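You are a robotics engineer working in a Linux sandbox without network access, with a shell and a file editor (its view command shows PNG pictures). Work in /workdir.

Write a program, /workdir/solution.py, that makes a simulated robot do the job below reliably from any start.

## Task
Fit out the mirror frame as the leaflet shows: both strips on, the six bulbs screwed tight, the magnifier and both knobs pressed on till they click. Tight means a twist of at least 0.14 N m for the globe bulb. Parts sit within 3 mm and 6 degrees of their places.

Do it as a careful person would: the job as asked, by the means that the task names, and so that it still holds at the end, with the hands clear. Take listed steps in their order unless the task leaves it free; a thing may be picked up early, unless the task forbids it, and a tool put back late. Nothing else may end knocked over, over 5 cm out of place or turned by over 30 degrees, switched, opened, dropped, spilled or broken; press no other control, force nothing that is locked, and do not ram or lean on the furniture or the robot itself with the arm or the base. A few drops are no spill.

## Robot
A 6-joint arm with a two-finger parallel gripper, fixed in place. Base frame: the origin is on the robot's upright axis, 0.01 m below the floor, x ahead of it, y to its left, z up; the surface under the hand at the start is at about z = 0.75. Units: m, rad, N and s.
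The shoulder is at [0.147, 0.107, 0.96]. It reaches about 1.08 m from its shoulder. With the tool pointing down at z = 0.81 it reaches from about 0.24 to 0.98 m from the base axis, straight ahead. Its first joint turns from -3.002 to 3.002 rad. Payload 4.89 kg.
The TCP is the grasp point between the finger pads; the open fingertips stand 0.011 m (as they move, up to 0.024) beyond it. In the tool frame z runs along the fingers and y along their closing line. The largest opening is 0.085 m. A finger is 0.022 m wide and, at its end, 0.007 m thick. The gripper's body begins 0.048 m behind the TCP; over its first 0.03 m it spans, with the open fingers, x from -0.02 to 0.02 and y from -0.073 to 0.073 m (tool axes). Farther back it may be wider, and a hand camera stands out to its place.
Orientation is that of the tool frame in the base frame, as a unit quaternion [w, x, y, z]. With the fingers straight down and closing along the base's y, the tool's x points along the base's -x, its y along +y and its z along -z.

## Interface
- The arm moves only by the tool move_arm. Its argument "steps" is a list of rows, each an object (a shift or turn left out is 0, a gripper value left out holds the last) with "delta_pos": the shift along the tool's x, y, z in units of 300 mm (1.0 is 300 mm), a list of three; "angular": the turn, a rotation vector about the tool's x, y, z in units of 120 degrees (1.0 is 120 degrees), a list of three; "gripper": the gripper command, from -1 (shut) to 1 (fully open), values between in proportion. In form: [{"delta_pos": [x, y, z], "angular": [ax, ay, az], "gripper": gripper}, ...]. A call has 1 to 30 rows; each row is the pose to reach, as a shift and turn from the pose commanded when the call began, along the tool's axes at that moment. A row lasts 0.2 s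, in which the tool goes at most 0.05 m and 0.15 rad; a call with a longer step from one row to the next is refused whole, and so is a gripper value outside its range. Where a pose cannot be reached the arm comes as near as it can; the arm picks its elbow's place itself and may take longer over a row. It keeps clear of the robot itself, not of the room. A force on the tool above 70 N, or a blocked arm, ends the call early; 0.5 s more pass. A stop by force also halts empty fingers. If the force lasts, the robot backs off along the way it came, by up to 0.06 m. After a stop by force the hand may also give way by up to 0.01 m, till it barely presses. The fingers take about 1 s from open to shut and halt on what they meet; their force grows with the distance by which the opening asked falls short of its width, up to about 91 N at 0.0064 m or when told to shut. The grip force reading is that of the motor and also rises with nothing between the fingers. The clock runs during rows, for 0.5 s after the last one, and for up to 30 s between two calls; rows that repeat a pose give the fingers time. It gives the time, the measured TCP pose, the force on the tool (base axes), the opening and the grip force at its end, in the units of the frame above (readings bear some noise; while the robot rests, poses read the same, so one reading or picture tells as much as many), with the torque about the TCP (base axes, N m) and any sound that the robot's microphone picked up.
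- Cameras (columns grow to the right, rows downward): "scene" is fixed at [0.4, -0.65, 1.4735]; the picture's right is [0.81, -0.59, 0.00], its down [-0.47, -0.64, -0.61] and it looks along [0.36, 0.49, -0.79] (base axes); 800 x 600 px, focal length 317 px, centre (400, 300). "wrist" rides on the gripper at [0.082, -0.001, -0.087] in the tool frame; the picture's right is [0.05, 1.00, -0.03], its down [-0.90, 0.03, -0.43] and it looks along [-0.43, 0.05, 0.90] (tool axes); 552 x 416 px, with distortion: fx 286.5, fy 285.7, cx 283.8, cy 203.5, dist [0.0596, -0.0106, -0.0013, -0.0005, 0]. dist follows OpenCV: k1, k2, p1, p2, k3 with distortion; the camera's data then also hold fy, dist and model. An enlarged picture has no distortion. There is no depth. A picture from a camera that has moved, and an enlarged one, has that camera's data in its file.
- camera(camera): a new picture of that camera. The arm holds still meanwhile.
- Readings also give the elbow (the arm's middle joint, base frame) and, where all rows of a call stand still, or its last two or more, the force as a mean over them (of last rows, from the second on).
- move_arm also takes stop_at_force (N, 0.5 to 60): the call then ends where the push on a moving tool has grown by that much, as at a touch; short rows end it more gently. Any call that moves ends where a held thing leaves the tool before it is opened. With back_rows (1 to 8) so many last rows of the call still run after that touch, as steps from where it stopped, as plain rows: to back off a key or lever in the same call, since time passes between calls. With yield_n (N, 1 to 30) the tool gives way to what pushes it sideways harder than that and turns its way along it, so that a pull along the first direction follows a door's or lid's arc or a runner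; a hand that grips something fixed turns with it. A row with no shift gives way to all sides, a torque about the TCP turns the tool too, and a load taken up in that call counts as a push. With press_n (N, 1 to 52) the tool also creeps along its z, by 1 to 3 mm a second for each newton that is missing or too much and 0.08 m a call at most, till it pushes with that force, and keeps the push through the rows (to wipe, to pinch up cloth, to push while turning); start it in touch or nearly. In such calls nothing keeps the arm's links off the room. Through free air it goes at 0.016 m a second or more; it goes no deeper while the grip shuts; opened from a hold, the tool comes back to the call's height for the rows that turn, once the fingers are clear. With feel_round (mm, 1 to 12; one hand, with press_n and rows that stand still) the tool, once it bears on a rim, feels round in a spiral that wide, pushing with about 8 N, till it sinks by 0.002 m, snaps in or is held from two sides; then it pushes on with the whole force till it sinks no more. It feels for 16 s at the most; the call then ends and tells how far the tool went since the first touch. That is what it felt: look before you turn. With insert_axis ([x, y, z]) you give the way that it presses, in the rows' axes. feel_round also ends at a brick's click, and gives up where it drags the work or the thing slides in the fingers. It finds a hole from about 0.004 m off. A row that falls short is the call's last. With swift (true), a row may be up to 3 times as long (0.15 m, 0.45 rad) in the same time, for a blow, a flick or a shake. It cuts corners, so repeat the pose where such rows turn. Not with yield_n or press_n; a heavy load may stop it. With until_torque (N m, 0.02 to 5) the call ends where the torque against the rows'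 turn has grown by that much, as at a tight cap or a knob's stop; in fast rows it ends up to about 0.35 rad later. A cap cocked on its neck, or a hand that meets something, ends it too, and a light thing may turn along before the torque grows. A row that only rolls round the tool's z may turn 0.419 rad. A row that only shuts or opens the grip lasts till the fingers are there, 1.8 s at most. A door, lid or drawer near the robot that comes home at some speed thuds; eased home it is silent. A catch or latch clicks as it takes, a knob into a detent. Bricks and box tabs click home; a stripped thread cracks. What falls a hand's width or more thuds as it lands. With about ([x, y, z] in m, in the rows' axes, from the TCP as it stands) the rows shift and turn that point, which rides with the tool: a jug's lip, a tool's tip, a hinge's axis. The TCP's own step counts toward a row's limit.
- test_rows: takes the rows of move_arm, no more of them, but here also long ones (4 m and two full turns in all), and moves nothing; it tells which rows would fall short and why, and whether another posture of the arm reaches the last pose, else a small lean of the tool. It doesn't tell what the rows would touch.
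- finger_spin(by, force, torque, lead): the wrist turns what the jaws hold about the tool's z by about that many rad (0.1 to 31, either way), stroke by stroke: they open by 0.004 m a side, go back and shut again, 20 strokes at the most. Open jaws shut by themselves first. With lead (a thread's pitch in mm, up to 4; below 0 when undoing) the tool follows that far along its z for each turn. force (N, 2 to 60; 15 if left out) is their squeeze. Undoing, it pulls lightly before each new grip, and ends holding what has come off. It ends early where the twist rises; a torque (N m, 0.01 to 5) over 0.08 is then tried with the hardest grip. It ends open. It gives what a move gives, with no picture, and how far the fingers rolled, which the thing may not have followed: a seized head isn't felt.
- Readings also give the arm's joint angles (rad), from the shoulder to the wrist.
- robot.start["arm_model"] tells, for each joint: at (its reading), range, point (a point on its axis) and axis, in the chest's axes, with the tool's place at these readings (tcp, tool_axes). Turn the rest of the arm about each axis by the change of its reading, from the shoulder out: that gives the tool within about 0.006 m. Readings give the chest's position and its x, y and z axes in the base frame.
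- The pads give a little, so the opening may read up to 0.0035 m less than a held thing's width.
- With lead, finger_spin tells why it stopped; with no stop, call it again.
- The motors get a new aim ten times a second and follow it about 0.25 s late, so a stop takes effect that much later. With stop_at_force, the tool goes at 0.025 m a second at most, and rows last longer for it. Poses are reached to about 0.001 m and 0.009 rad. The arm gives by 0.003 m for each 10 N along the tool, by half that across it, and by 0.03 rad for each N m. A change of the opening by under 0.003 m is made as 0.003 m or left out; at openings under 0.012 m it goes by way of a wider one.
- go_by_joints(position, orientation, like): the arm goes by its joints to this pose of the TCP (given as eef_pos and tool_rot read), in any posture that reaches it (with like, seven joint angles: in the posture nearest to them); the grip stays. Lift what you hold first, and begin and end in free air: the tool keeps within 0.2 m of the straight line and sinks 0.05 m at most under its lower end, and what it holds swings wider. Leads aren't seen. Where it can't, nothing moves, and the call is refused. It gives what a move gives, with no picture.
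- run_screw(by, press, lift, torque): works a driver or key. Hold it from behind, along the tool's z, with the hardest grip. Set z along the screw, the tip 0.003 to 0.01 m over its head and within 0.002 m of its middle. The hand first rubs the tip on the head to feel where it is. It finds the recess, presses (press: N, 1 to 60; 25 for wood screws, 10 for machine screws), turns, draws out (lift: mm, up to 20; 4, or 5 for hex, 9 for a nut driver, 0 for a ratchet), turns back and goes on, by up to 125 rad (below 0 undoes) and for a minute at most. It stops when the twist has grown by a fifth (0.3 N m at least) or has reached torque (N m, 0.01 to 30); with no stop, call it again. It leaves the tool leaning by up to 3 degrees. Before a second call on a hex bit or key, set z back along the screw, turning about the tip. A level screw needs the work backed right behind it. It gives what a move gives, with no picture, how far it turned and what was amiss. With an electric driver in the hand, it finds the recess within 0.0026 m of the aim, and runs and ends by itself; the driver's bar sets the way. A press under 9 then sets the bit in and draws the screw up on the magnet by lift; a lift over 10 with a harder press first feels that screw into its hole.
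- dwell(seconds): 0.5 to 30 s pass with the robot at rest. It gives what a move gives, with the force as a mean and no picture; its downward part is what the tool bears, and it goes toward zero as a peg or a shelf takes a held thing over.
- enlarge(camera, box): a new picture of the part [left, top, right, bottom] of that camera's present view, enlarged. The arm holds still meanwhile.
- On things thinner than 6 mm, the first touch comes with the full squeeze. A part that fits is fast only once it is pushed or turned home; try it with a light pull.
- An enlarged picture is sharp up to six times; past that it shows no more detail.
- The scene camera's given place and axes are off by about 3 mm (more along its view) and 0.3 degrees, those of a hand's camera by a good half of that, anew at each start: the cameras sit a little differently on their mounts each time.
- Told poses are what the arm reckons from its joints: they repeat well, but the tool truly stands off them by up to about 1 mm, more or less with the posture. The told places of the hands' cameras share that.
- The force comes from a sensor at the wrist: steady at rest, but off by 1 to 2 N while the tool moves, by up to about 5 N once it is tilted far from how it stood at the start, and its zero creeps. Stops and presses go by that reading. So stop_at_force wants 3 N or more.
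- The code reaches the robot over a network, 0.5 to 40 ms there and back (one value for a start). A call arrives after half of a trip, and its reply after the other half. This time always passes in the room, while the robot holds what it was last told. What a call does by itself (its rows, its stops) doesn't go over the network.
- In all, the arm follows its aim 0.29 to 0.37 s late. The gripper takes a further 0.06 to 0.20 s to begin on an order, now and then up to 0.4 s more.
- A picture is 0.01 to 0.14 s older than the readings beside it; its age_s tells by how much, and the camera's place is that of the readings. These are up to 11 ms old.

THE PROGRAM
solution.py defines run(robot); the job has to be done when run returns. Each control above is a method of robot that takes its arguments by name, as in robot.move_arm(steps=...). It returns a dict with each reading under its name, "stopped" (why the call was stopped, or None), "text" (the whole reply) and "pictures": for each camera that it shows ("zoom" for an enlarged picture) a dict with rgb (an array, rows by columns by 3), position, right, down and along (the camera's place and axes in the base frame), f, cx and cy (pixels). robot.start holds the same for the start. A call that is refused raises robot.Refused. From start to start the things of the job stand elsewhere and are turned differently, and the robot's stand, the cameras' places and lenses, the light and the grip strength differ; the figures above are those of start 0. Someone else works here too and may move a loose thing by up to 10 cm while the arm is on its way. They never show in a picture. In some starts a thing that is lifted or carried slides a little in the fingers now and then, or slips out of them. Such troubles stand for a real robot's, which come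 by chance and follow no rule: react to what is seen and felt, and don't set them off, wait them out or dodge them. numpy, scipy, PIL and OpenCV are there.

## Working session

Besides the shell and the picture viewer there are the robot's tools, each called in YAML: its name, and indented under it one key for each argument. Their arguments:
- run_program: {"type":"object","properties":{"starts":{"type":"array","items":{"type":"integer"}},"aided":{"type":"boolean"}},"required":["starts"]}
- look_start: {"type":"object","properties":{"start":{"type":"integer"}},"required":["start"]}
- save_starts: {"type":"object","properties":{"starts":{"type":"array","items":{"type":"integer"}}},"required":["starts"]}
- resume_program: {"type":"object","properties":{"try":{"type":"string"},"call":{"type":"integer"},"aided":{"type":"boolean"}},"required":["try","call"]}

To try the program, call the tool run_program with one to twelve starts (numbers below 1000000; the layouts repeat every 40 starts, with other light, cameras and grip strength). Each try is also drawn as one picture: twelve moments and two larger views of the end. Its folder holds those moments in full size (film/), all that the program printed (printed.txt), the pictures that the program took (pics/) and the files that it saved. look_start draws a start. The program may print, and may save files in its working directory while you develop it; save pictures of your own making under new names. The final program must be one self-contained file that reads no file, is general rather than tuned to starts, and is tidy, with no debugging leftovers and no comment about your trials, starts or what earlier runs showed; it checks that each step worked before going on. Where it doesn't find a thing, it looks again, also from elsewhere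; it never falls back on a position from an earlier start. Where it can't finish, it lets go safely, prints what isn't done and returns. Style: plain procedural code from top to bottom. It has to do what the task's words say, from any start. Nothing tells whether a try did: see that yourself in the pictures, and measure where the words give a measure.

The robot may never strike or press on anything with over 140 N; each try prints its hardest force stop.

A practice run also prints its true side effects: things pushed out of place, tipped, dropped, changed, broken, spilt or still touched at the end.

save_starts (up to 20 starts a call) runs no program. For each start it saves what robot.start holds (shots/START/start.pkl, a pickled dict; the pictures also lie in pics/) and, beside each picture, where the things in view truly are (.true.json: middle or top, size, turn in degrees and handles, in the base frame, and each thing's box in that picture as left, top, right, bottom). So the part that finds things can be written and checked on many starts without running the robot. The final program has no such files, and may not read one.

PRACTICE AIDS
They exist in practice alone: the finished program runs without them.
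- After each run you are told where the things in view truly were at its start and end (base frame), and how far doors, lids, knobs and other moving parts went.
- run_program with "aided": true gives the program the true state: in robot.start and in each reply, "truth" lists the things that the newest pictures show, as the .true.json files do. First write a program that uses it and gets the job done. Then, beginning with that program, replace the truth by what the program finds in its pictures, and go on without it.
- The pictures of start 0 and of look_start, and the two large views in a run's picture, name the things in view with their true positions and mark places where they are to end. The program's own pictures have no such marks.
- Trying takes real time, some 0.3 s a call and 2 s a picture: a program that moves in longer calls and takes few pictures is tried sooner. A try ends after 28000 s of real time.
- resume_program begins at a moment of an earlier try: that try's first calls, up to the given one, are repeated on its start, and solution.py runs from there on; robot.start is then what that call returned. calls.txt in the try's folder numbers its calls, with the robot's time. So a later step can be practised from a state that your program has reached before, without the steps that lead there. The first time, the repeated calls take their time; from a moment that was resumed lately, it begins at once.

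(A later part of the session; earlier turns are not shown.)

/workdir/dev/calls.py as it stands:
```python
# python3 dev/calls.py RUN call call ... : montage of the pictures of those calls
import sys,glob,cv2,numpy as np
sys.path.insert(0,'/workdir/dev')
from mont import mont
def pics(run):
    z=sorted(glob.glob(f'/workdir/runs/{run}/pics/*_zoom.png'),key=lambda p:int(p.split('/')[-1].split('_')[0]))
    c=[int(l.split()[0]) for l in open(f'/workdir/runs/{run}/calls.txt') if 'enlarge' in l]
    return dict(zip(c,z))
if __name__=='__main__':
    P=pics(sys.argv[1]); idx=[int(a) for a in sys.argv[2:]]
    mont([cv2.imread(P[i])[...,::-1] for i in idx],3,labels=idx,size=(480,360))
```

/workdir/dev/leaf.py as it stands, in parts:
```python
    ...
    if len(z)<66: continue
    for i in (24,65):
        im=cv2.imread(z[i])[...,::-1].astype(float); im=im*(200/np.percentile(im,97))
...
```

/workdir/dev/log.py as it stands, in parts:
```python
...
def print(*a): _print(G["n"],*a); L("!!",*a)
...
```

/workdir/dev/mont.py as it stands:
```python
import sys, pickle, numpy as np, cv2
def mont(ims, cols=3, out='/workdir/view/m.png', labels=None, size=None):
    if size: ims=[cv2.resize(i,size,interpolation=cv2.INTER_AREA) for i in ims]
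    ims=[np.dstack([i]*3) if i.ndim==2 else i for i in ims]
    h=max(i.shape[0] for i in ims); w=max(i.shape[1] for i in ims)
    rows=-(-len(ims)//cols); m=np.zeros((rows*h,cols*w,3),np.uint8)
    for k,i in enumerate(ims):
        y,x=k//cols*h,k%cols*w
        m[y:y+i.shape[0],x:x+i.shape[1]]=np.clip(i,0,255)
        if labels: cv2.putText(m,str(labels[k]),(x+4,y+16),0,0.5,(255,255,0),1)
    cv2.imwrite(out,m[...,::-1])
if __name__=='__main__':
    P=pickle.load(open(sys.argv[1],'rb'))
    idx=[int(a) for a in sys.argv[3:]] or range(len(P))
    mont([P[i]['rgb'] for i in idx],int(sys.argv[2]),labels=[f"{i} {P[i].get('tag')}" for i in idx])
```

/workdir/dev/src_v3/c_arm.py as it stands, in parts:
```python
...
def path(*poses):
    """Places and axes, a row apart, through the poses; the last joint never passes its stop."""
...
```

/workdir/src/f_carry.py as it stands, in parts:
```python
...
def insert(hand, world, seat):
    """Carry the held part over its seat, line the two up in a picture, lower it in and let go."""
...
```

View /workdir/view/m.png

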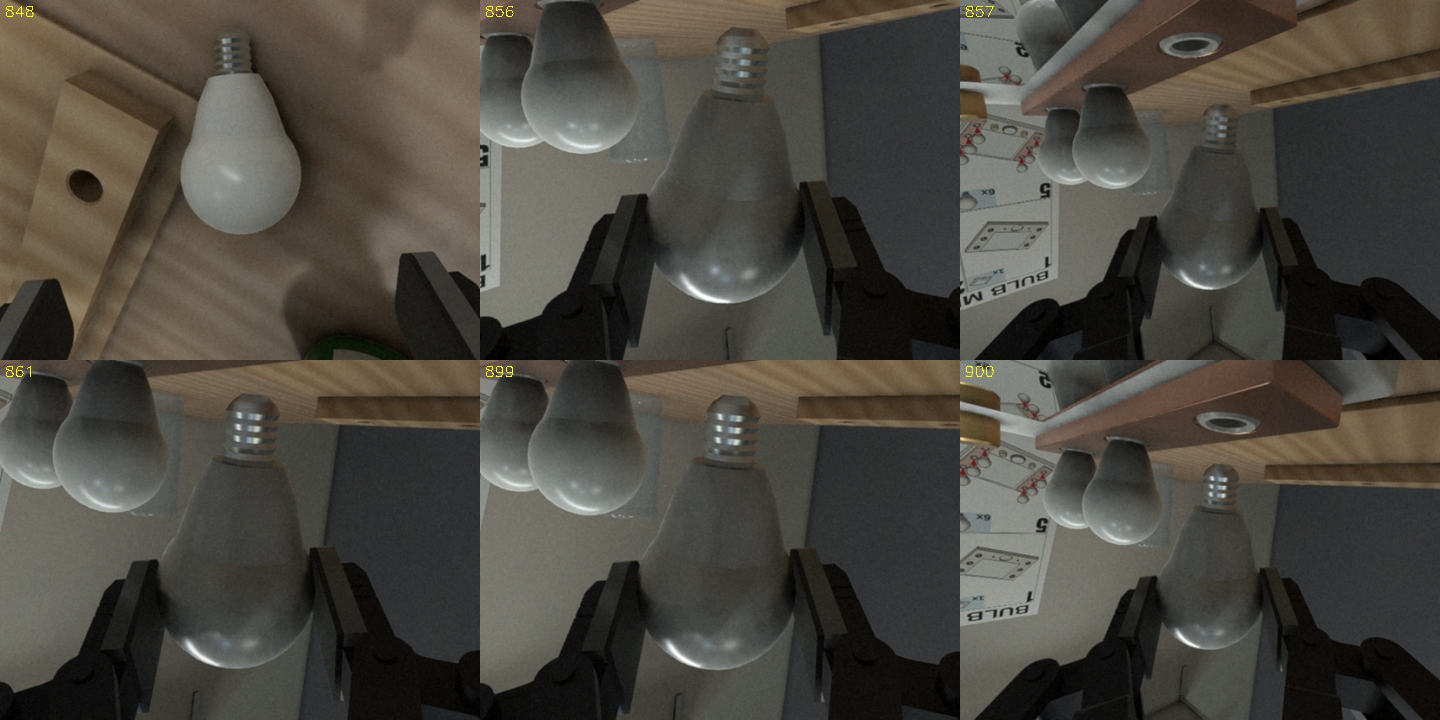

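run_program:
  starts: [26,27,28,29,30,31]

```text
start 26: the program ran to its end; ended at 1499 s after 975 calls; force stops 0; side effects: none; picture: runs/029_start26/film.png
truly, at the start (base frame, m): mirror frame middle [0.55, 0.061, 0.763], turned 167.0 degrees; socket strip middle [0.498, 0.322, 0.756], turned 63.0 degrees; socket strip middle [0.444, -0.141, 0.756], turned -79.0 degrees; globe bulb middle [0.463, 0.439, 0.767], turned 175.0 degrees; globe bulb middle [0.472, 0.544, 0.761], turned 29.0 degrees; globe bulb middle [0.63, 0.41, 0.788], turned 137.0 degrees; dimmer knob middle [0.533, 0.372, 0.759], turned -83.0 degrees; globe bulb middle [0.389, -0.267, 0.788], turned 23.0 degrees; globe bulb middle [0.463, -0.267, 0.788], turned -134.0 degrees; globe bulb middle [0.537, -0.267, 0.788], turned 71.0 degrees; dimmer knob middle [0.414, -0.196, 0.759], turned 80.0 degrees; magnifier middle [0.513, -0.192, 0.759], turned -25.0 degrees; bulb board middle [0.535, 0.381, 0.757], turned -115.0 degrees
truly, at the end (base frame, m): mirror frame middle [0.55, 0.056, 0.763], turned 168.0 degrees; socket strip middle [0.442, 0.08, 0.775], turned -12.0 degrees; socket strip middle [0.659, 0.032, 0.775], turned 168.0 degrees; globe bulb middle [0.426, 0.009, 0.799], turned 7.0 degrees; globe bulb middle [0.441, 0.079, 0.799], turned 73.0 degrees; globe bulb middle [0.674, 0.103, 0.799], turned -149.0 degrees; dimmer knob middle [0.622, 0.124, 0.778], turned 113.0 degrees; globe bulb middle [0.457, 0.15, 0.799], turned 17.0 degrees; globe bulb middle [0.659, 0.032, 0.799], turned -110.0 degrees; globe bulb middle [0.644, -0.039, 0.799], turned 25.0 degrees; dimmer knob middle [0.513, 0.147, 0.778], turned 153.0 degrees; magnifier middle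 [0.567, 0.136, 0.772], turned 69.0 degrees; bulb board middle [0.463, -0.2, 0.757], turned -90.0 degrees
The mirror is fitted out.

start 27: the program ran to its end; ended at 1441 s after 937 calls; force stops 0; side effects: none; picture: runs/029_start27/film.png
truly, at the start (base frame, m): mirror frame middle [0.624, 0.228, 0.763], turned -85.0 degrees; socket strip middle [0.624, 0.445, 0.756], turned 92.0 degrees; socket strip middle [0.631, 0.01, 0.756], turned 89.0 degrees; globe bulb middle [0.567, 0.518, 0.768], turned 35.0 degrees; globe bulb middle [0.62, 0.592, 0.789], turned 92.0 degrees; globe bulb middle [0.694, 0.549, 0.768], turned 113.0 degrees; dimmer knob middle [0.487, 0.587, 0.757], turned -161.0 degrees; globe bulb middle [0.5, -0.101, 0.765], turned -131.0 degrees; globe bulb middle [0.643, -0.135, 0.789], turned -157.0 degrees; globe bulb middle [0.796, -0.121, 0.763], turned 113.0 degrees; dimmer knob middle [0.614, -0.04, 0.759], turned -120.0 degrees; magnifier middle [0.675, -0.085, 0.759], turned -63.0 degrees
truly, at the end (base frame, m): mirror frame middle [0.623, 0.228, 0.763], turned -85.0 degrees; socket strip middle [0.613, 0.345, 0.775], turned 95.0 degrees; socket strip middle [0.633, 0.111, 0.775], turned 95.0 degrees; globe bulb middle [0.689, 0.352, 0.801], turned 117.0 degrees; globe bulb middle [0.537, 0.339, 0.801], turned 55.0 degrees; globe bulb middle [0.632, 0.111, 0.801], turned 45.0 degrees; dimmer knob middle [0.542, 0.163, 0.779], turned -115.0 degrees; globe bulb middle [0.556, 0.105, 0.801], turned -180.0 degrees; globe bulb middle [0.613, 0.345, 0.801], turned -131.0 degrees; globe bulb middle [0.708, 0.118, 0.801], turned -60.0 degrees; dimmer knob middle [0.532, 0.28, 0.779], turned -164.0 degrees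; magnifier middle [0.537, 0.221, 0.773], turned -46.0 degrees; micellar water bottle middle [0.894, -0.031, 0.813], turned 60.0 degrees; bulb board middle [0.643, -0.065, 0.757], turned -90.0 degrees; mirror leaflet middle [0.952, 0.343, 0.877], turned -92.0 degrees
The mirror is fitted out.

start 28: the program ran to its end; ended at 1396 s after 957 calls; force stops 0; side effects: none; picture: runs/029_start28/film.png
truly, at the start (base frame, m): mirror frame middle [0.537, 0.3, 0.763], turned -15.0 degrees; socket strip middle [0.504, 0.499, 0.756], turned -95.0 degrees; socket strip middle [0.574, 0.064, 0.756], turned -91.0 degrees; globe bulb middle [0.329, 0.632, 0.761], turned -114.0 degrees; globe bulb middle [0.529, 0.694, 0.763], turned -3.0 degrees; globe bulb middle [0.6, 0.629, 0.789], turned -78.0 degrees; dimmer knob middle [0.528, 0.547, 0.759], turned 105.0 degrees; globe bulb middle [0.4, -0.018, 0.762], turned -153.0 degrees; globe bulb middle [0.557, -0.175, 0.761], turned -68.0 degrees; globe bulb middle [0.771, -0.05, 0.761], turned 24.0 degrees; dimmer knob middle [0.539, -0.048, 0.759], turned 141.0 degrees; magnifier middle [0.592, 0.002, 0.759], turned 151.0 degrees; bulb board middle [0.513, 0.569, 0.757], turned -98.0 degrees
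truly, at the end (base frame, m): mirror frame middle [0.539, 0.297, 0.763], turned -14.0 degrees; socket strip middle [0.653, 0.269, 0.775], turned 166.0 degrees; socket strip middle [0.426, 0.325, 0.775], turned -14.0 degrees; globe bulb middle [0.443, 0.399, 0.801], turned 74.0 degrees; globe bulb middle [0.671, 0.343, 0.801], turned 89.0 degrees; globe bulb middle [0.407, 0.251, 0.801], turned 49.0 degrees; dimmer knob middle [0.462, 0.227, 0.779], turned 35.0 degrees; globe bulb middle [0.635, 0.195, 0.801], turned -135.0 degrees; globe bulb middle [0.653, 0.269, 0.801], turned -30.0 degrees; globe bulb middle [0.425, 0.325, 0.801], turned 29.0 degrees; dimmer knob middle [0.576, 0.199, 0.779], turned -151.0 degrees; magnifier middle [0.519, 0.213, 0.773], turned 76.0 degrees; mirror leaflet middle [0.871, 0.333, 0.877], turned -76.0 degrees; bulb board middle [0.513, 0.569, 0.757], turned -98.0 degrees
The mirror is fitted out.

start 29: the program ran to its end; ended at 1433 s after 962 calls; force stops 0; side effects: none; picture: runs/029_start29/film.png
truly, at the start (base frame, m): mirror frame middle [0.577, 0.245, 0.757], turned -85.0 degrees; socket strip middle [0.518, 0.496, 0.749], turned 93.0 degrees; socket strip middle [0.549, 0.026, 0.749], turned -79.0 degrees; globe bulb middle [0.681, 0.631, 0.765], turned -28.0 degrees; globe bulb middle [0.46, 0.583, 0.763], turned 9.0 degrees; globe bulb middle [0.591, 0.586, 0.762], turned 151.0 degrees; dimmer knob middle [0.525, 0.564, 0.753], turned -120.0 degrees; globe bulb middle [0.453, -0.207, 0.756], turned 171.0 degrees; globe bulb middle [0.504, -0.094, 0.784], turned 143.0 degrees; globe bulb middle [0.769, -0.106, 0.756], turned 4.0 degrees; dimmer knob middle [0.464, -0.048, 0.753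], turned 22.0 degrees; magnifier middle [0.579, -0.073, 0.753], turned -96.0 degrees; bulb board middle [0.527, 0.56, 0.751], turned -90.0 degrees
truly, at the end (base frame, m): mirror frame middle [0.577, 0.245, 0.757], turned -84.0 degrees; socket strip middle [0.59, 0.119, 0.771], turned 96.0 degrees; socket strip middle [0.565, 0.372, 0.771], turned -85.0 degrees; globe bulb middle [0.672, 0.126, 0.799], turned 62.0 degrees; globe bulb middle [0.507, 0.11, 0.799], turned -75.0 degrees; globe bulb middle [0.59, 0.118, 0.799], turned -117.0 degrees; dimmer knob middle [0.478, 0.3, 0.774], turned -7.0 degrees; globe bulb middle [0.647, 0.38, 0.799], turned 33.0 degrees; globe bulb middle [0.482, 0.364, 0.799], turned -10.0 degrees; globe bulb middle [0.565, 0.372, 0.799], turned 104.0 degrees; dimmer knob middle [0.49, 0.173, 0.774], turned -37.0 degrees; magnifier middle [0.484, 0.236, 0.768], turned -71.0 degrees; mirror leaflet middle [0.909, 0.182, 0.87], turned -85.0 degrees; bulb board middle [0.571, -0.046, 0.751], turned -85.0 degrees
The mirror is fitted out.

start 30: the program ran to its end; ended at 1473 s after 1028 calls; force stops 0; side effects: none; picture: runs/029_start30/film.png
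truly, at the start (base frame, m): mirror frame middle [0.592, 0.292, 0.754], turned 167.0 degrees; socket strip middle [0.519, 0.537, 0.748], turned 98.0 degrees; socket strip middle [0.584, 0.074, 0.748], turned 83.0 degrees; globe bulb middle [0.434, 0.748, 0.753], turned 101.0 degrees; globe bulb middle [0.523, 0.62, 0.765], turned -113.0 degrees; globe bulb middle [0.581, 0.668, 0.779], turned 18.0 degrees; dimmer knob middle [0.606, 0.604, 0.751], turned -169.0 degrees; globe bulb middle [0.554, -0.11, 0.753], turned 15.0 degrees; globe bulb middle [0.419, -0.049, 0.753], turned 143.0 degrees; globe bulb middle [0.71, -0.025, 0.753], turned 68.0 degrees; dimmer knob middle [0.459, 0.041, 0.751], turned 23.0 degrees; magnifier middle [0.619, -0.021, 0.75], turned -57.0 degrees; bulb board middle [0.573, 0.002, 0.749], turned -94.0 degrees; mirror leaflet middle [0.893, 0.304, 0.87], turned -91.0 degrees
truly, at the end (base frame, m): mirror frame middle [0.594, 0.288, 0.754], turned 165.0 degrees; socket strip middle [0.486, 0.317, 0.766], turned 166.0 degrees; socket strip middle [0.702, 0.26, 0.766], turned 165.0 degrees; globe bulb middle [0.683, 0.19, 0.791], turned -57.0 degrees; globe bulb middle [0.702, 0.26, 0.791], turned -56.0 degrees; globe bulb middle [0.72, 0.33, 0.791], turned -155.0 degrees; dimmer knob middle [0.668, 0.353, 0.769], turned 125.0 degrees; globe bulb middle [0.467, 0.246, 0.791], turned -20.0 degrees; globe bulb middle [0.486, 0.316, 0.791], turned -176.0 degrees; globe bulb middle [0.504, 0.387, 0.791], turned -130.0 degrees; dimmer knob middle [0.56, 0.382, 0.769], turned 23.0 degrees; magnifier middle [0.614, 0.367, 0.764], turned -155.0 degrees; bulb board middle [0.573, 0.002, 0.749], turned -94.0 degrees
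Setback: the fingers missed the knob.
The mirror is fitted out.

start 31: the program ran to its end; ended at 1628 s after 1057 calls; force stops 0; side effects: none; picture: runs/029_start31/film.png
truly, at the start (base frame, m): mirror frame middle [0.66, 0.311, 0.754], turned -95.0 degrees; socket strip middle [0.629, 0.566, 0.747], turned -97.0 degrees; socket strip middle [0.687, 0.08, 0.747], turned -97.0 degrees; globe bulb middle [0.525, 0.615, 0.752], turned -96.0 degrees; globe bulb middle [0.736, 0.61, 0.758], turned -86.0 degrees; globe bulb middle [0.802, 0.647, 0.78], turned -23.0 degrees; dimmer knob middle [0.635, 0.65, 0.75], turned 76.0 degrees; globe bulb middle [0.551, -0.06, 0.756], turned 81.0 degrees; globe bulb middle [0.833, -0.109, 0.752], turned -116.0 degrees; globe bulb middle [0.737, -0.14, 0.752], turned -36.0 degrees; dimmer knob middle [0.603, -0.038, 0.75], turned -169.0 degrees; magnifier middle [0.68, -0.018, 0.75], turned 42.0 degrees
truly, at the end (base frame, m): mirror frame middle [0.662, 0.315, 0.754], turned -96.0 degrees; socket strip middle [0.65, 0.2, 0.766], turned 84.0 degrees; socket strip middle [0.675, 0.429, 0.766], turned -96.0 degrees; globe bulb middle [0.675, 0.43, 0.792], turned 138.0 degrees; globe bulb middle [0.65, 0.2, 0.792], turned -162.0 degrees; globe bulb middle [0.6, 0.438, 0.792], turned -49.0 degrees; dimmer knob middle [0.572, 0.266, 0.77], turned -47.0 degrees; globe bulb middle [0.749, 0.422, 0.792], turned 93.0 degrees; globe bulb middle [0.575, 0.208, 0.792], turned -42.0 degrees; globe bulb middle [0.724, 0.192, 0.792], turned 48.0 degrees; dimmer knob middle [0.584, 0.381, 0.77], turned -2.0 degrees; magnifier middle [0.578, 0.324, 0.764], turned -135.0 degrees; bulb board middle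 [0.68, -0.006, 0.748], turned -81.0 degrees; mirror leaflet middle [1.006, 0.342, 0.869], turned -85.0 degrees; soap dispenser middle [0.963, -0.04, 0.819], turned 170.0 degrees
Setback: the arm was stopped: stopped in row 9: the held thing left the tool; the commanded pose is now the measured one.
The mirror is fitted out.
```

```bash
cd /workdir; cat > dev/chk.py <<'E'
import numpy as np
# frame(x,y,z,yaw), strips(x,y,z,yaw), bulbs, knobs, magnifier
D={
20:((.575,.149,.751,-92),[(.571,.037,.763,88),(.581,.262,.763,87)],[(.654,.259,.788),(.57,.036,.788),(.58,.262,.788),(.644,.033,.788),(.497,.04,.788),(.507,.265,.788)],[(.495,.209,.766),(.49,.096,.766)],[(.493,.153,.761)]),
21:((.688,.159,.751,-97),[(.672,.034,.764,83),(.704,.283,.764,83)],[(.704,.283,.792),(.784,.273,.792),(.672,.035,.792),(.753,.024,.792),(.623,.294,.792),(.591,.045,.792)],[(.604,.233,.768),(.588,.109,.768)],[(.596,.171,.761)]),
22:((.651,.295,.762,95),[(.641,.418,.775,95),(.662,.172,.775,95)],[(.582,.165,.802),(.641,.418,.802),(.721,.425,.802),(.742,.179,.802),(.662,.172,.802),(.561,.411,.802)],[(.747,.241,.778),(.736,.364,.778)],[(.741,.303,.772)]),
23:((.604,.108,.768,88),[(.599,-.02,.781,-92),(.61,.236,.781,88)],[(.693,.232,.809),(.526,.239,.809),(.682,-.023,.809),(.599,-.02,.809),(.61,.236,.809),(.516,-.016,.809)],[(.695,.04,.785),(.701,.168,.785)],[(.698,.104,.778)]),
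25:((.555,.159,.763,-95),[(.544,.034,.776,-95),(.565,.283,.776,85)],[(.626,.027,.804),(.565,.284,.804),(.484,.29,.804),(.544,.034,.804),(.646,.277,.804),(.463,.04,.804)],[(.458,.104,.779),(.468,.229,.779)],[(.463,.166,.773)]),
26:((.55,.056,.763,168),[(.442,.08,.775,-12),(.659,.032,.775,168)],[(.426,.009,.799),(.441,.079,.799),(.674,.103,.799),(.457,.15,.799),(.659,.032,.799),(.644,-.039,.799)],[(.622,.124,.778),(.513,.147,.778)],[(.567,.136,.772)]),
27:((.623,.228,.763,-85),[(.613,.345,.775,95),(.633,.111,.775,95)],[(.689,.352,.801),(.537,.339,.801),(.632,.111,.801),(.556,.105,.801),(.613,.345,.801),(.708,.118,.801)],[(.542,.163,.779),(.532,.28,.779)],[(.537,.221,.773)]),
28:((.539,.297,.763,-14),[(.653,.269,.775,166),(.426,.325,.775,-14)],[(.443,.399,.801),(.671,.343,.801),(.407,.251,.801),(.635,.195,.801),(.653,.269,.801),(.425,.325,.801)],[(.462,.227,.779),(.576,.199,.779)],[(.519,.213,.773)]),
29:((.577,.245,.757,-84),[(.59,.119,.771,96),(.565,.372,.771,-85)],[(.672,.126,.799),(.507,.11,.799),(.59,.118,.799),(.647,.38,.799),(.482,.364,.799),(.565,.372,.799)],[(.478,.3,.774),(.49,.173,.774)],[(.484,.236,.768)]),
30:((.594,.288,.754,165),[(.486,.317,.766,166),(.702,.26,.766,165)],[(.683,.19,.791),(.702,.26,.791),(.72,.33,.791),(.467,.246,.791),(.486,.316,.791),(.504,.387,.791)],[(.668,.353,.769),(.56,.382,.769)],[(.614,.367,.764)]),
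31:((.662,.315,.754,-96),[(.65,.2,.766,84),(.675,.429,.766,-96)],[(.675,.43,.792),(.65,.2,.792),(.6,.438,.792),(.749,.422,.792),(.575,.208,.792),(.724,.192,.792)],[(.572,.266,.77),(.584,.381,.77)],[(.578,.324,.764)]),
}
N=[[-.12,.12],[x+1j*y for x in(-.12,.12) for y in(-.078,0,.078)],[-.06-.088j,.06-.088j],[-.088j]]
for k,(f,*G) in D.items():
    s=np.hypot(*np.subtract(G[0][0],G[0][1])[:2])/.24
    out=[]
    for g,n in zip(G,N):
        p=np.array([(q[0]-f[0]+1j*(q[1]-f[1]))*np.exp(-1j*np.radians(f[3])) for q in g]); d=abs(p[:,None]-s*np.array(n))
        assert len(set(d.argmin(1)))==len(n)
        z=[(q[2]-f[2])/s*1000 for q in g]
        out.append(f"{d.min(1).max()*1000:.1f}mm z{min(z):.1f}-{max(z):.1f}")
    print(k,f"s {s:.3f}",*[f"{a} {b} |" for a,b in zip(("strip","bulb","knob","magn"),out)],"yaw",max(abs((q[3]-f[3]+90)%180-90) for q in G[0]))
E
python3 dev/chk.py; python3 - <<'E'
import sys,glob,cv2,numpy as np
sys.path.insert(0,'/workdir/dev')
from mont import mont
ims=[];lab=[]
for d in sorted(glob.glob('/workdir/runs/02[89]_*')):
    im=cv2.imread(d+'/film.png')
    if im is None: continue
    ims.append(im[600:,53:587,::-1]*1.5); lab.append(d[-7:])
mont(ims,3,out='/workdir/view/ends.png',labels=lab)
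E
sed -i 's/for i in (24,65)/for i in (65,)/' dev/leaf.py; python3 dev/leaf.py 029; for s in 30 31; do echo "== $s"; awk '{ if ($4=="enlarge") printf "%s ", $1 }' runs/029_start$s/calls.txt | tr ' ' '\n' | tail -n +66 | tr '\n' ' '; echo; done
```

```text
20 s 0.938 strip 2.1mm z12.8-12.8 | bulb 1.9mm z39.4-39.4 | knob 1.0mm z16.0-16.0 | magn 1.2mm z10.7-10.7 | yaw 1
21 s 1.046 strip 0.9mm z12.4-12.4 | bulb 1.0mm z39.2-39.2 | knob 1.5mm z16.3-16.3 | magn 1.0mm z9.6-9.6 | yaw 0
22 s 1.029 strip 0.8mm z12.6-12.6 | bulb 0.8mm z38.9-38.9 | knob 0.6mm z15.6-15.6 | magn 0.2mm z9.7-9.7 | yaw 0
23 s 1.068 strip 1.5mm z12.2-12.2 | bulb 1.7mm z38.4-38.4 | knob 1.1mm z15.9-15.9 | magn 0.7mm z9.4-9.4 | yaw 0
25 s 1.041 strip 1.0mm z12.5-12.5 | bulb 1.6mm z39.4-39.4 | knob 1.2mm z15.4-15.4 | magn 1.2mm z9.6-9.6 | yaw 0
26 s 0.926 strip 1.1mm z13.0-13.0 | bulb 1.3mm z38.9-38.9 | knob 0.7mm z16.2-16.2 | magn 0.3mm z9.7-9.7 | yaw 0
27 s 0.979 strip 0.2mm z12.3-12.3 | bulb 1.4mm z38.8-38.8 | knob 1.0mm z16.4-16.4 | magn 0.5mm z10.2-10.2 | yaw 0
28 s 0.974 strip 0.6mm z12.3-12.3 | bulb 1.0mm z39.0-39.0 | knob 1.2mm z16.4-16.4 | magn 1.1mm z10.3-10.3 | yaw 0
29 s 1.059 strip 1.4mm z13.2-13.2 | bulb 1.4mm z39.6-39.6 | knob 1.6mm z16.0-16.0 | magn 0.8mm z10.4-10.4 | yaw 1
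30 s 0.931 strip 0.9mm z12.9-12.9 | bulb 1.0mm z39.8-39.8 | knob 1.3mm z16.1-16.1 | magn 1.2mm z10.7-10.7 | yaw 1
31 s 0.960 strip 1.1mm z12.5-12.5 | bulb 1.1mm z39.6-39.6 | knob 0.6mm z16.7-16.7 | magn 0.2mm z10.4-10.4 | yaw 0
== 30
96 99 101 103 105 112 113 122 124 126 129 131 133 135 142 143 152 154 156 159 161 163 166 173 174 183 185 187 197 199 201 203 210 211 220 222 224 232 234 236 238 250 252 254 257 259 261 264 266 268 271 278 279 289 291 293 303 305 307 310 318 319 330 332 334 425 427 429 432 440 441 450 452 454 531 533 535 538 546 547 558 560 562 647 649 651 653 661 662 671 673 675 782 784 786 788 795 796 806 808 810 906 908 910 913 922 923 934 936 938 
== 31
96 99 101 103 105 116 118 120 123 125 127 130 132 134 136 143 144 151 153 155 158 160 162 165 173 174 183 185 187 190 192 194 196 205 206 215 217 219 230 232 234 237 245 246 255 257 259 269 271 273 275 284 285 294 296 298 308 310 312 314 322 323 333 335 337 425 427 429 431 439 440 450 452 454 550 552 554 557 566 567 577 579 581 673 675 677 679 686 687 697 699 701 803 805 807 810 819 820 831 833 835 937 939 941 944 953 954 965 967 969 
```

View /workdir/view/ends.png

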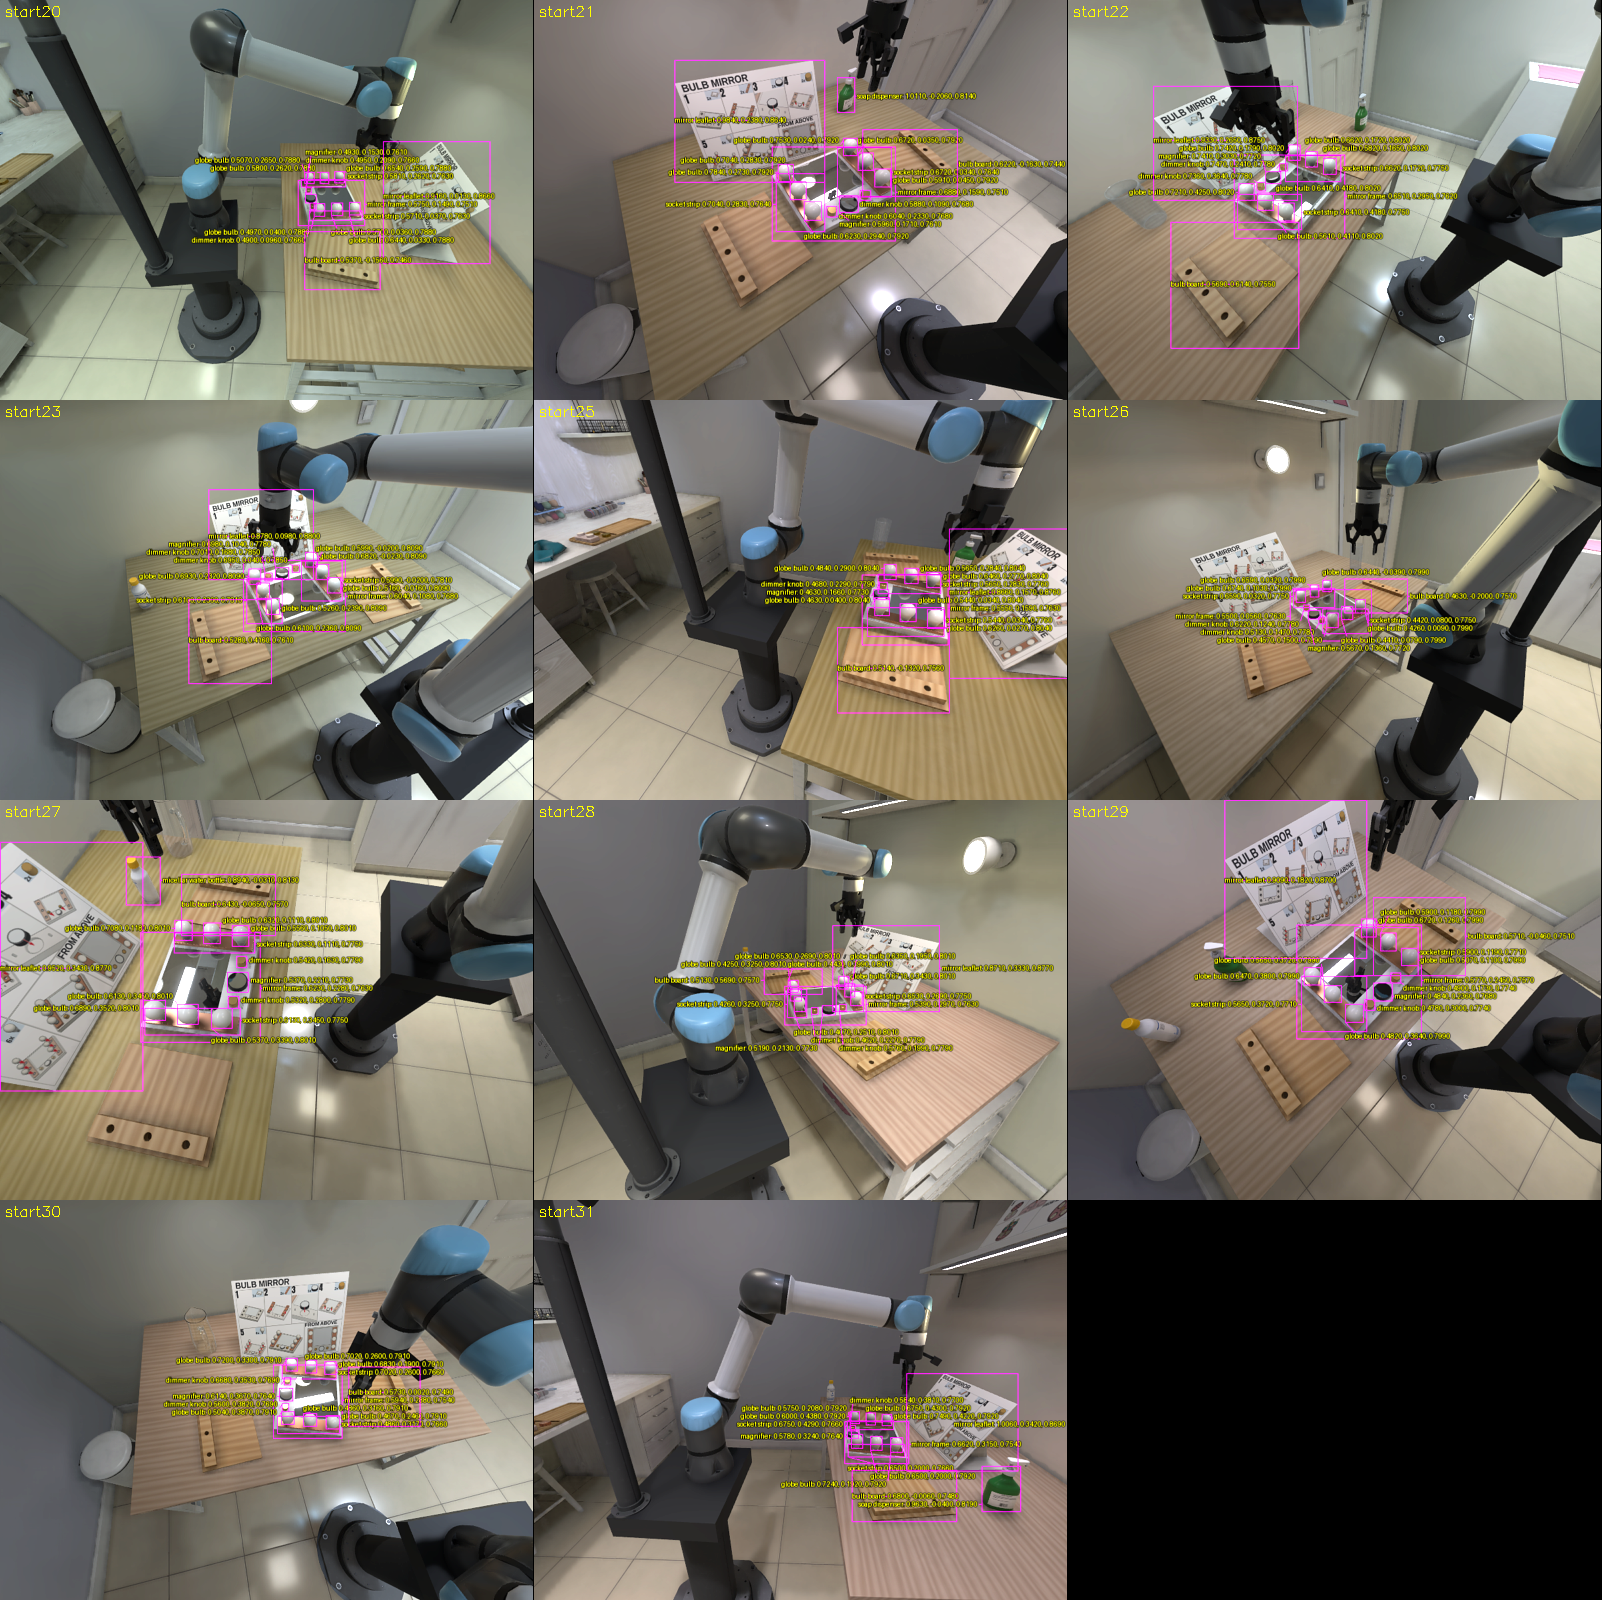

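View /workdir/view/m.png

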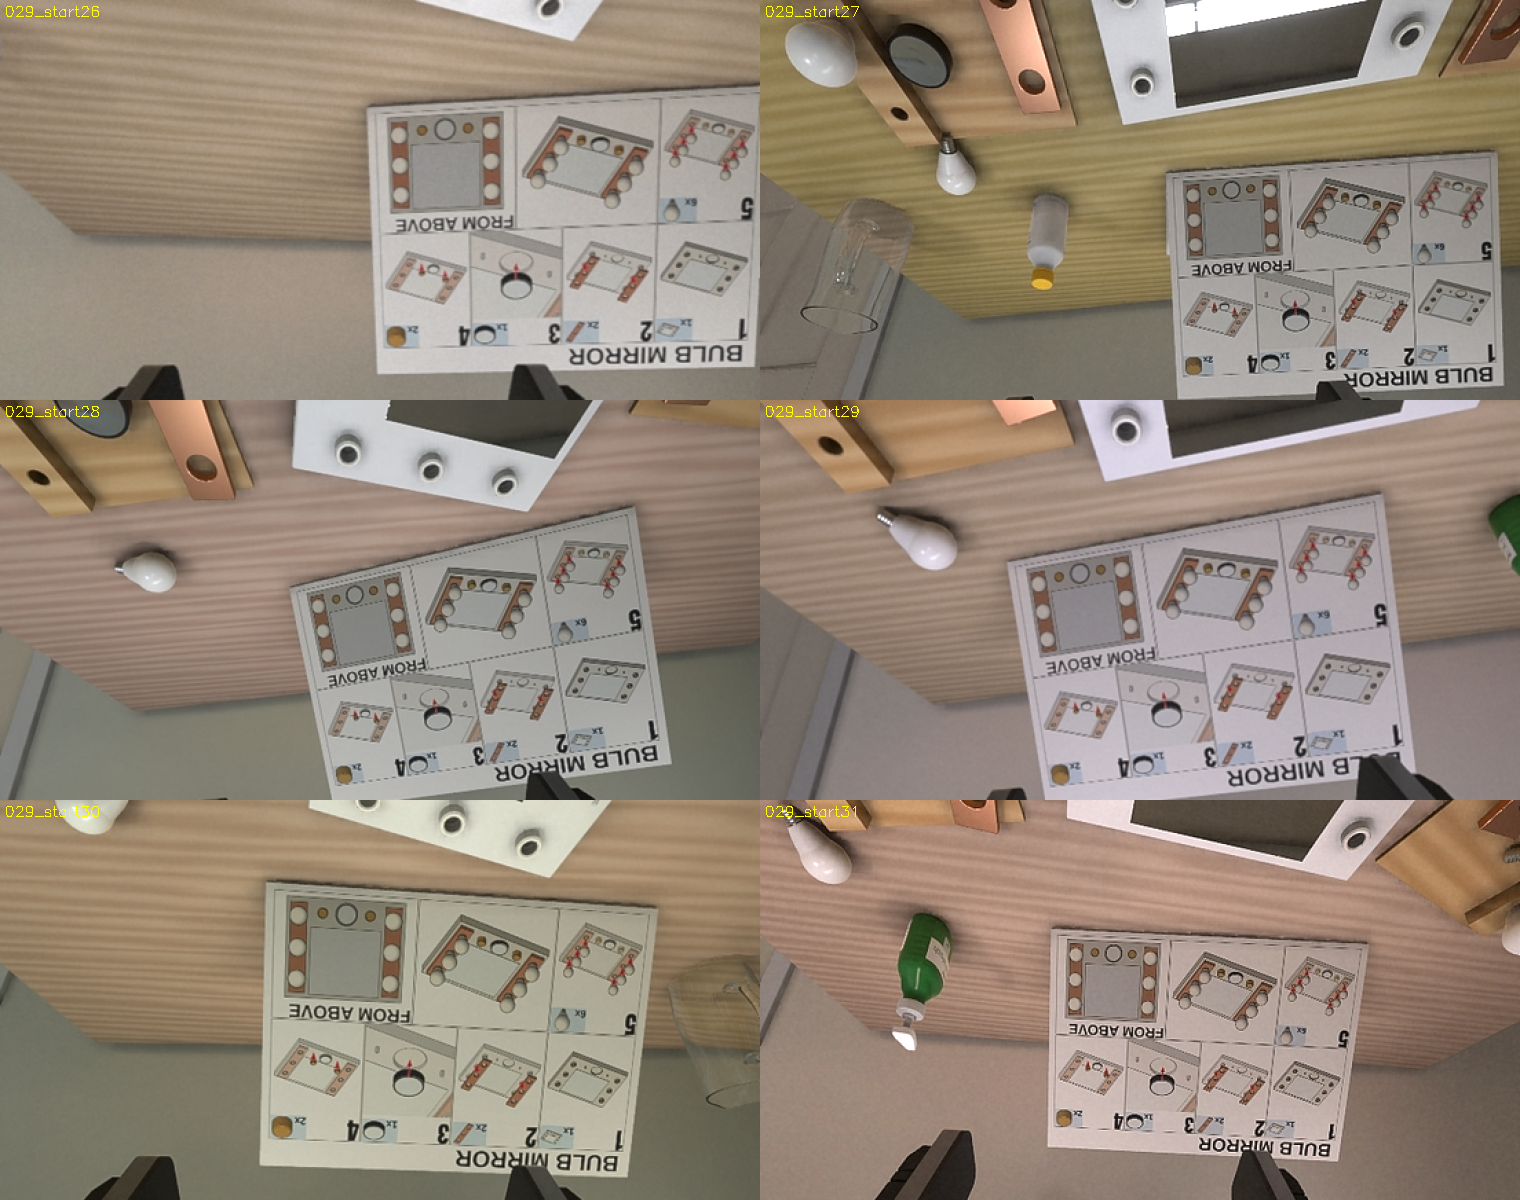

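```bash
cd /workdir && cp solution.py dev/solution_11of11.py && python3 - <<'E'
import sys,cv2
sys.path.insert(0,'/workdir/dev')
from mont import mont
from calls import pics
A,B=pics('029_start31'),pics('029_start30')
L=[(A,105),(A,116),(A,130),(B,232),(B,238),(B,257)]
mont([cv2.imread(P[i])[...,::-1] for P,i in L],3,labels=[i for _,i in L],size=(400,300))
E
```

```text
(no output)
```

View /workdir/view/m.png

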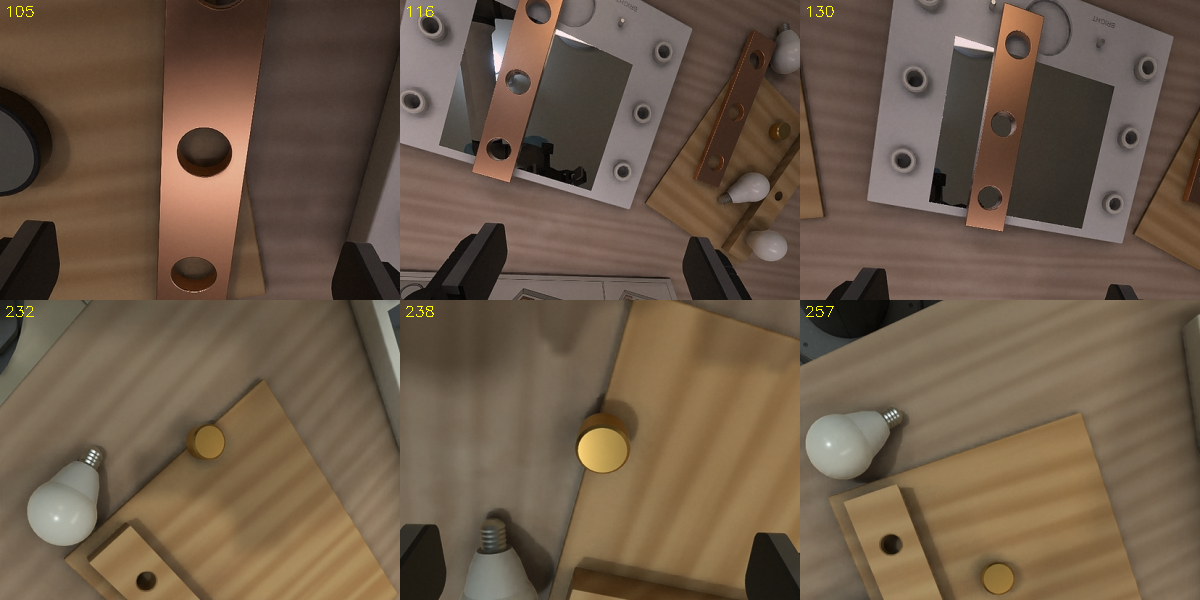

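run_program:
  starts: [32,33,34,35]

```text
start 32: the program ran to its end; ended at 1460 s after 944 calls; force stops 0; side effects: none; picture: runs/030_start32/film.png
truly, at the start (base frame, m): mirror frame middle [0.551, 0.273, 0.761], turned -79.0 degrees; socket strip middle [0.521, 0.503, 0.754], turned 112.0 degrees; socket strip middle [0.542, 0.058, 0.754], turned 101.0 degrees; globe bulb middle [0.477, 0.571, 0.766], turned -179.0 degrees; globe bulb middle [0.337, 0.484, 0.76], turned -126.0 degrees; globe bulb middle [0.551, 0.602, 0.766], turned -148.0 degrees; dimmer knob middle [0.415, 0.57, 0.757], turned -35.0 degrees; globe bulb middle [0.372, -0.037, 0.76], turned -178.0 degrees; globe bulb middle [0.577, -0.125, 0.768], turned -67.0 degrees; globe bulb middle [0.629, -0.133, 0.76], turned -134.0 degrees; dimmer knob middle [0.452, -0.041, 0.757], turned -49.0 degrees; magnifier middle [0.678, -0.007, 0.755], turned 88.0 degrees; bulb board middle [0.508, 0.57, 0.755], turned -66.0 degrees
truly, at the end (base frame, m): mirror frame middle [0.546, 0.277, 0.761], turned -79.0 degrees; socket strip middle [0.57, 0.162, 0.774], turned 101.0 degrees; socket strip middle [0.524, 0.392, 0.774], turned 101.0 degrees; globe bulb middle [0.599, 0.407, 0.799], turned 86.0 degrees; globe bulb middle [0.644, 0.177, 0.799], turned 122.0 degrees; globe bulb middle [0.449, 0.378, 0.799], turned 152.0 degrees; dimmer knob middle [0.473, 0.203, 0.777], turned 157.0 degrees; globe bulb middle [0.524, 0.393, 0.799], turned 107.0 degrees; globe bulb middle [0.569, 0.162, 0.799], turned -118.0 degrees; globe bulb middle [0.494, 0.147, 0.799], turned 31.0 degrees; dimmer knob middle [0.451, 0.318, 0.777], turned 145.0 degrees; magnifier middle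 [0.462, 0.261, 0.771], turned -11.0 degrees; mirror leaflet middle [0.83, 0.377, 0.876], turned -73.0 degrees; bulb board middle [0.539, -0.013, 0.755], turned -84.0 degrees
The mirror is fitted out.

start 33: the program ran to its end; ended at 1397 s after 930 calls; force stops 0; side effects: none; picture: runs/030_start33/film.png
truly, at the start (base frame, m): mirror frame middle [0.653, 0.23, 0.76], turned -90.0 degrees; socket strip middle [0.613, 0.447, 0.753], turned 84.0 degrees; socket strip middle [0.633, 0.017, 0.753], turned 102.0 degrees; globe bulb middle [0.6, 0.652, 0.759], turned 121.0 degrees; globe bulb middle [0.641, 0.536, 0.765], turned 19.0 degrees; globe bulb middle [0.737, 0.485, 0.764], turned -70.0 degrees; dimmer knob middle [0.465, 0.579, 0.751], turned -65.0 degrees; globe bulb middle [0.456, -0.123, 0.759], turned 99.0 degrees; globe bulb middle [0.703, -0.175, 0.759], turned -17.0 degrees; globe bulb middle [0.782, -0.102, 0.767], turned -24.0 degrees; dimmer knob middle [0.502, -0.159, 0.751], turned 42.0 degrees; magnifier middle [0.612, -0.049, 0.756], turned 76.0 degrees; bulb board middle [0.625, 0.52, 0.754], turned -98.0 degrees; bulb board middle [0.634, -0.052, 0.754], turned -82.0 degrees
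truly, at the end (base frame, m): mirror frame middle [0.652, 0.233, 0.76], turned -91.0 degrees; socket strip middle [0.65, 0.118, 0.772], turned -91.0 degrees; socket strip middle [0.653, 0.347, 0.772], turned 89.0 degrees; globe bulb middle [0.728, 0.347, 0.798], turned -82.0 degrees; globe bulb middle [0.65, 0.118, 0.798], turned -149.0 degrees; globe bulb middle [0.578, 0.348, 0.798], turned 154.0 degrees; dimmer knob middle [0.568, 0.291, 0.776], turned 46.0 degrees; globe bulb middle [0.653, 0.347, 0.798], turned 103.0 degrees; globe bulb middle [0.725, 0.117, 0.798], turned 79.0 degrees; globe bulb middle [0.576, 0.118, 0.798], turned 168.0 degrees; dimmer knob middle [0.567, 0.176, 0.776], turned -54.0 degrees; magnifier middle [0.567, 0.233, 0.77], turned 139.0 degrees; mirror leaflet middle [0.973, 0.2, 0.875], turned -88.0 degrees; bulb board middle [0.634, -0.052, 0.754], turned -82.0 degrees
The mirror is fitted out.

start 34: the program ran to its end; ended at 1389 s after 937 calls; force stops 0; side effects: none; picture: runs/030_start34/film.png
truly, at the start (base frame, m): mirror frame middle [0.698, 0.243, 0.755], turned -98.0 degrees; socket strip middle [0.643, 0.494, 0.748], turned 81.0 degrees; socket strip middle [0.679, -0.028, 0.748], turned 95.0 degrees; globe bulb middle [0.506, 0.567, 0.754], turned -85.0 degrees; globe bulb middle [0.659, 0.561, 0.759], turned -179.0 degrees; globe bulb middle [0.762, 0.577, 0.759], turned -12.0 degrees; dimmer knob middle [0.542, 0.565, 0.751], turned -75.0 degrees; globe bulb middle [0.599, -0.099, 0.759], turned -25.0 degrees; globe bulb middle [0.761, -0.255, 0.754], turned 170.0 degrees; globe bulb middle [0.566, -0.276, 0.754], turned -92.0 degrees; dimmer knob middle [0.542, -0.184, 0.746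], turned 103.0 degrees; magnifier middle [0.718, -0.085, 0.751], turned -150.0 degrees
truly, at the end (base frame, m): mirror frame middle [0.696, 0.238, 0.755], turned -97.0 degrees; socket strip middle [0.681, 0.125, 0.767], turned 83.0 degrees; socket strip middle [0.711, 0.351, 0.767], turned 82.0 degrees; globe bulb middle [0.681, 0.125, 0.792], turned 95.0 degrees; globe bulb middle [0.784, 0.341, 0.792], turned 28.0 degrees; globe bulb middle [0.755, 0.115, 0.792], turned -4.0 degrees; dimmer knob middle [0.606, 0.192, 0.77], turned 75.0 degrees; globe bulb middle [0.637, 0.36, 0.792], turned -3.0 degrees; globe bulb middle [0.608, 0.134, 0.792], turned 133.0 degrees; globe bulb middle [0.711, 0.351, 0.792], turned -50.0 degrees; dimmer knob middle [0.621, 0.305, 0.77], turned 177.0 degrees; magnifier middle [0.613, 0.248, 0.765], turned 72.0 degrees; mirror leaflet middle [1.013, 0.124, 0.87], turned -101.0 degrees; bulb board middle [0.685, -0.096, 0.749], turned -85.0 degrees
The mirror is fitted out.

start 35: the program ran to its end; ended at 1437 s after 990 calls; force stops 0; side effects: none; picture: runs/030_start35/film.png
truly, at the start (base frame, m): mirror frame middle [0.654, 0.233, 0.76], turned -14.0 degrees; socket strip middle [0.597, 0.43, 0.753], turned 91.0 degrees; socket strip middle [0.597, -0.016, 0.753], turned 98.0 degrees; globe bulb middle [0.52, 0.483, 0.765], turned -144.0 degrees; globe bulb middle [0.582, 0.665, 0.759], turned -12.0 degrees; globe bulb middle [0.67, 0.567, 0.785], turned 139.0 degrees; dimmer knob middle [0.694, 0.509, 0.756], turned 16.0 degrees; globe bulb middle [0.514, -0.19, 0.761], turned -44.0 degrees; globe bulb middle [0.683, -0.235, 0.758], turned -100.0 degrees; globe bulb middle [0.757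, -0.146, 0.759], turned -134.0 degrees; dimmer knob middle [0.502, -0.096, 0.756], turned -124.0 degrees; magnifier middle [0.582, -0.078, 0.756], turned 175.0 degrees; bulb board middle [0.609, -0.078, 0.754], turned -90.0 degrees
truly, at the end (base frame, m): mirror frame middle [0.657, 0.228, 0.76], turned -17.0 degrees; socket strip middle [0.549, 0.26, 0.772], turned -17.0 degrees; socket strip middle [0.765, 0.194, 0.772], turned -17.0 degrees; globe bulb middle [0.549, 0.26, 0.797], turned -37.0 degrees; globe bulb middle [0.744, 0.125, 0.797], turned -91.0 degrees; globe bulb middle [0.528, 0.19, 0.797], turned -130.0 degrees; dimmer knob middle [0.687, 0.132, 0.775], turned 84.0 degrees; globe bulb middle [0.765, 0.195, 0.797], turned -151.0 degrees; globe bulb middle [0.571, 0.331, 0.797], turned 8.0 degrees; globe bulb middle [0.786, 0.265, 0.797], turned 86.0 degrees; dimmer knob middle [0.579, 0.165, 0.775], turned 150.0 degrees; magnifier middle [0.633, 0.149, 0.769], turned 48.0 degrees; mirror leaflet middle [0.978, 0.293, 0.875], turned -93.0 degrees; bulb board middle [0.596, 0.498, 0.754], turned -89.0 degrees
The mirror is fitted out.
```

```bash
cd /workdir && cmp solution.py dev/solution_11of11.py && echo unchanged
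```

```text
unchanged
```

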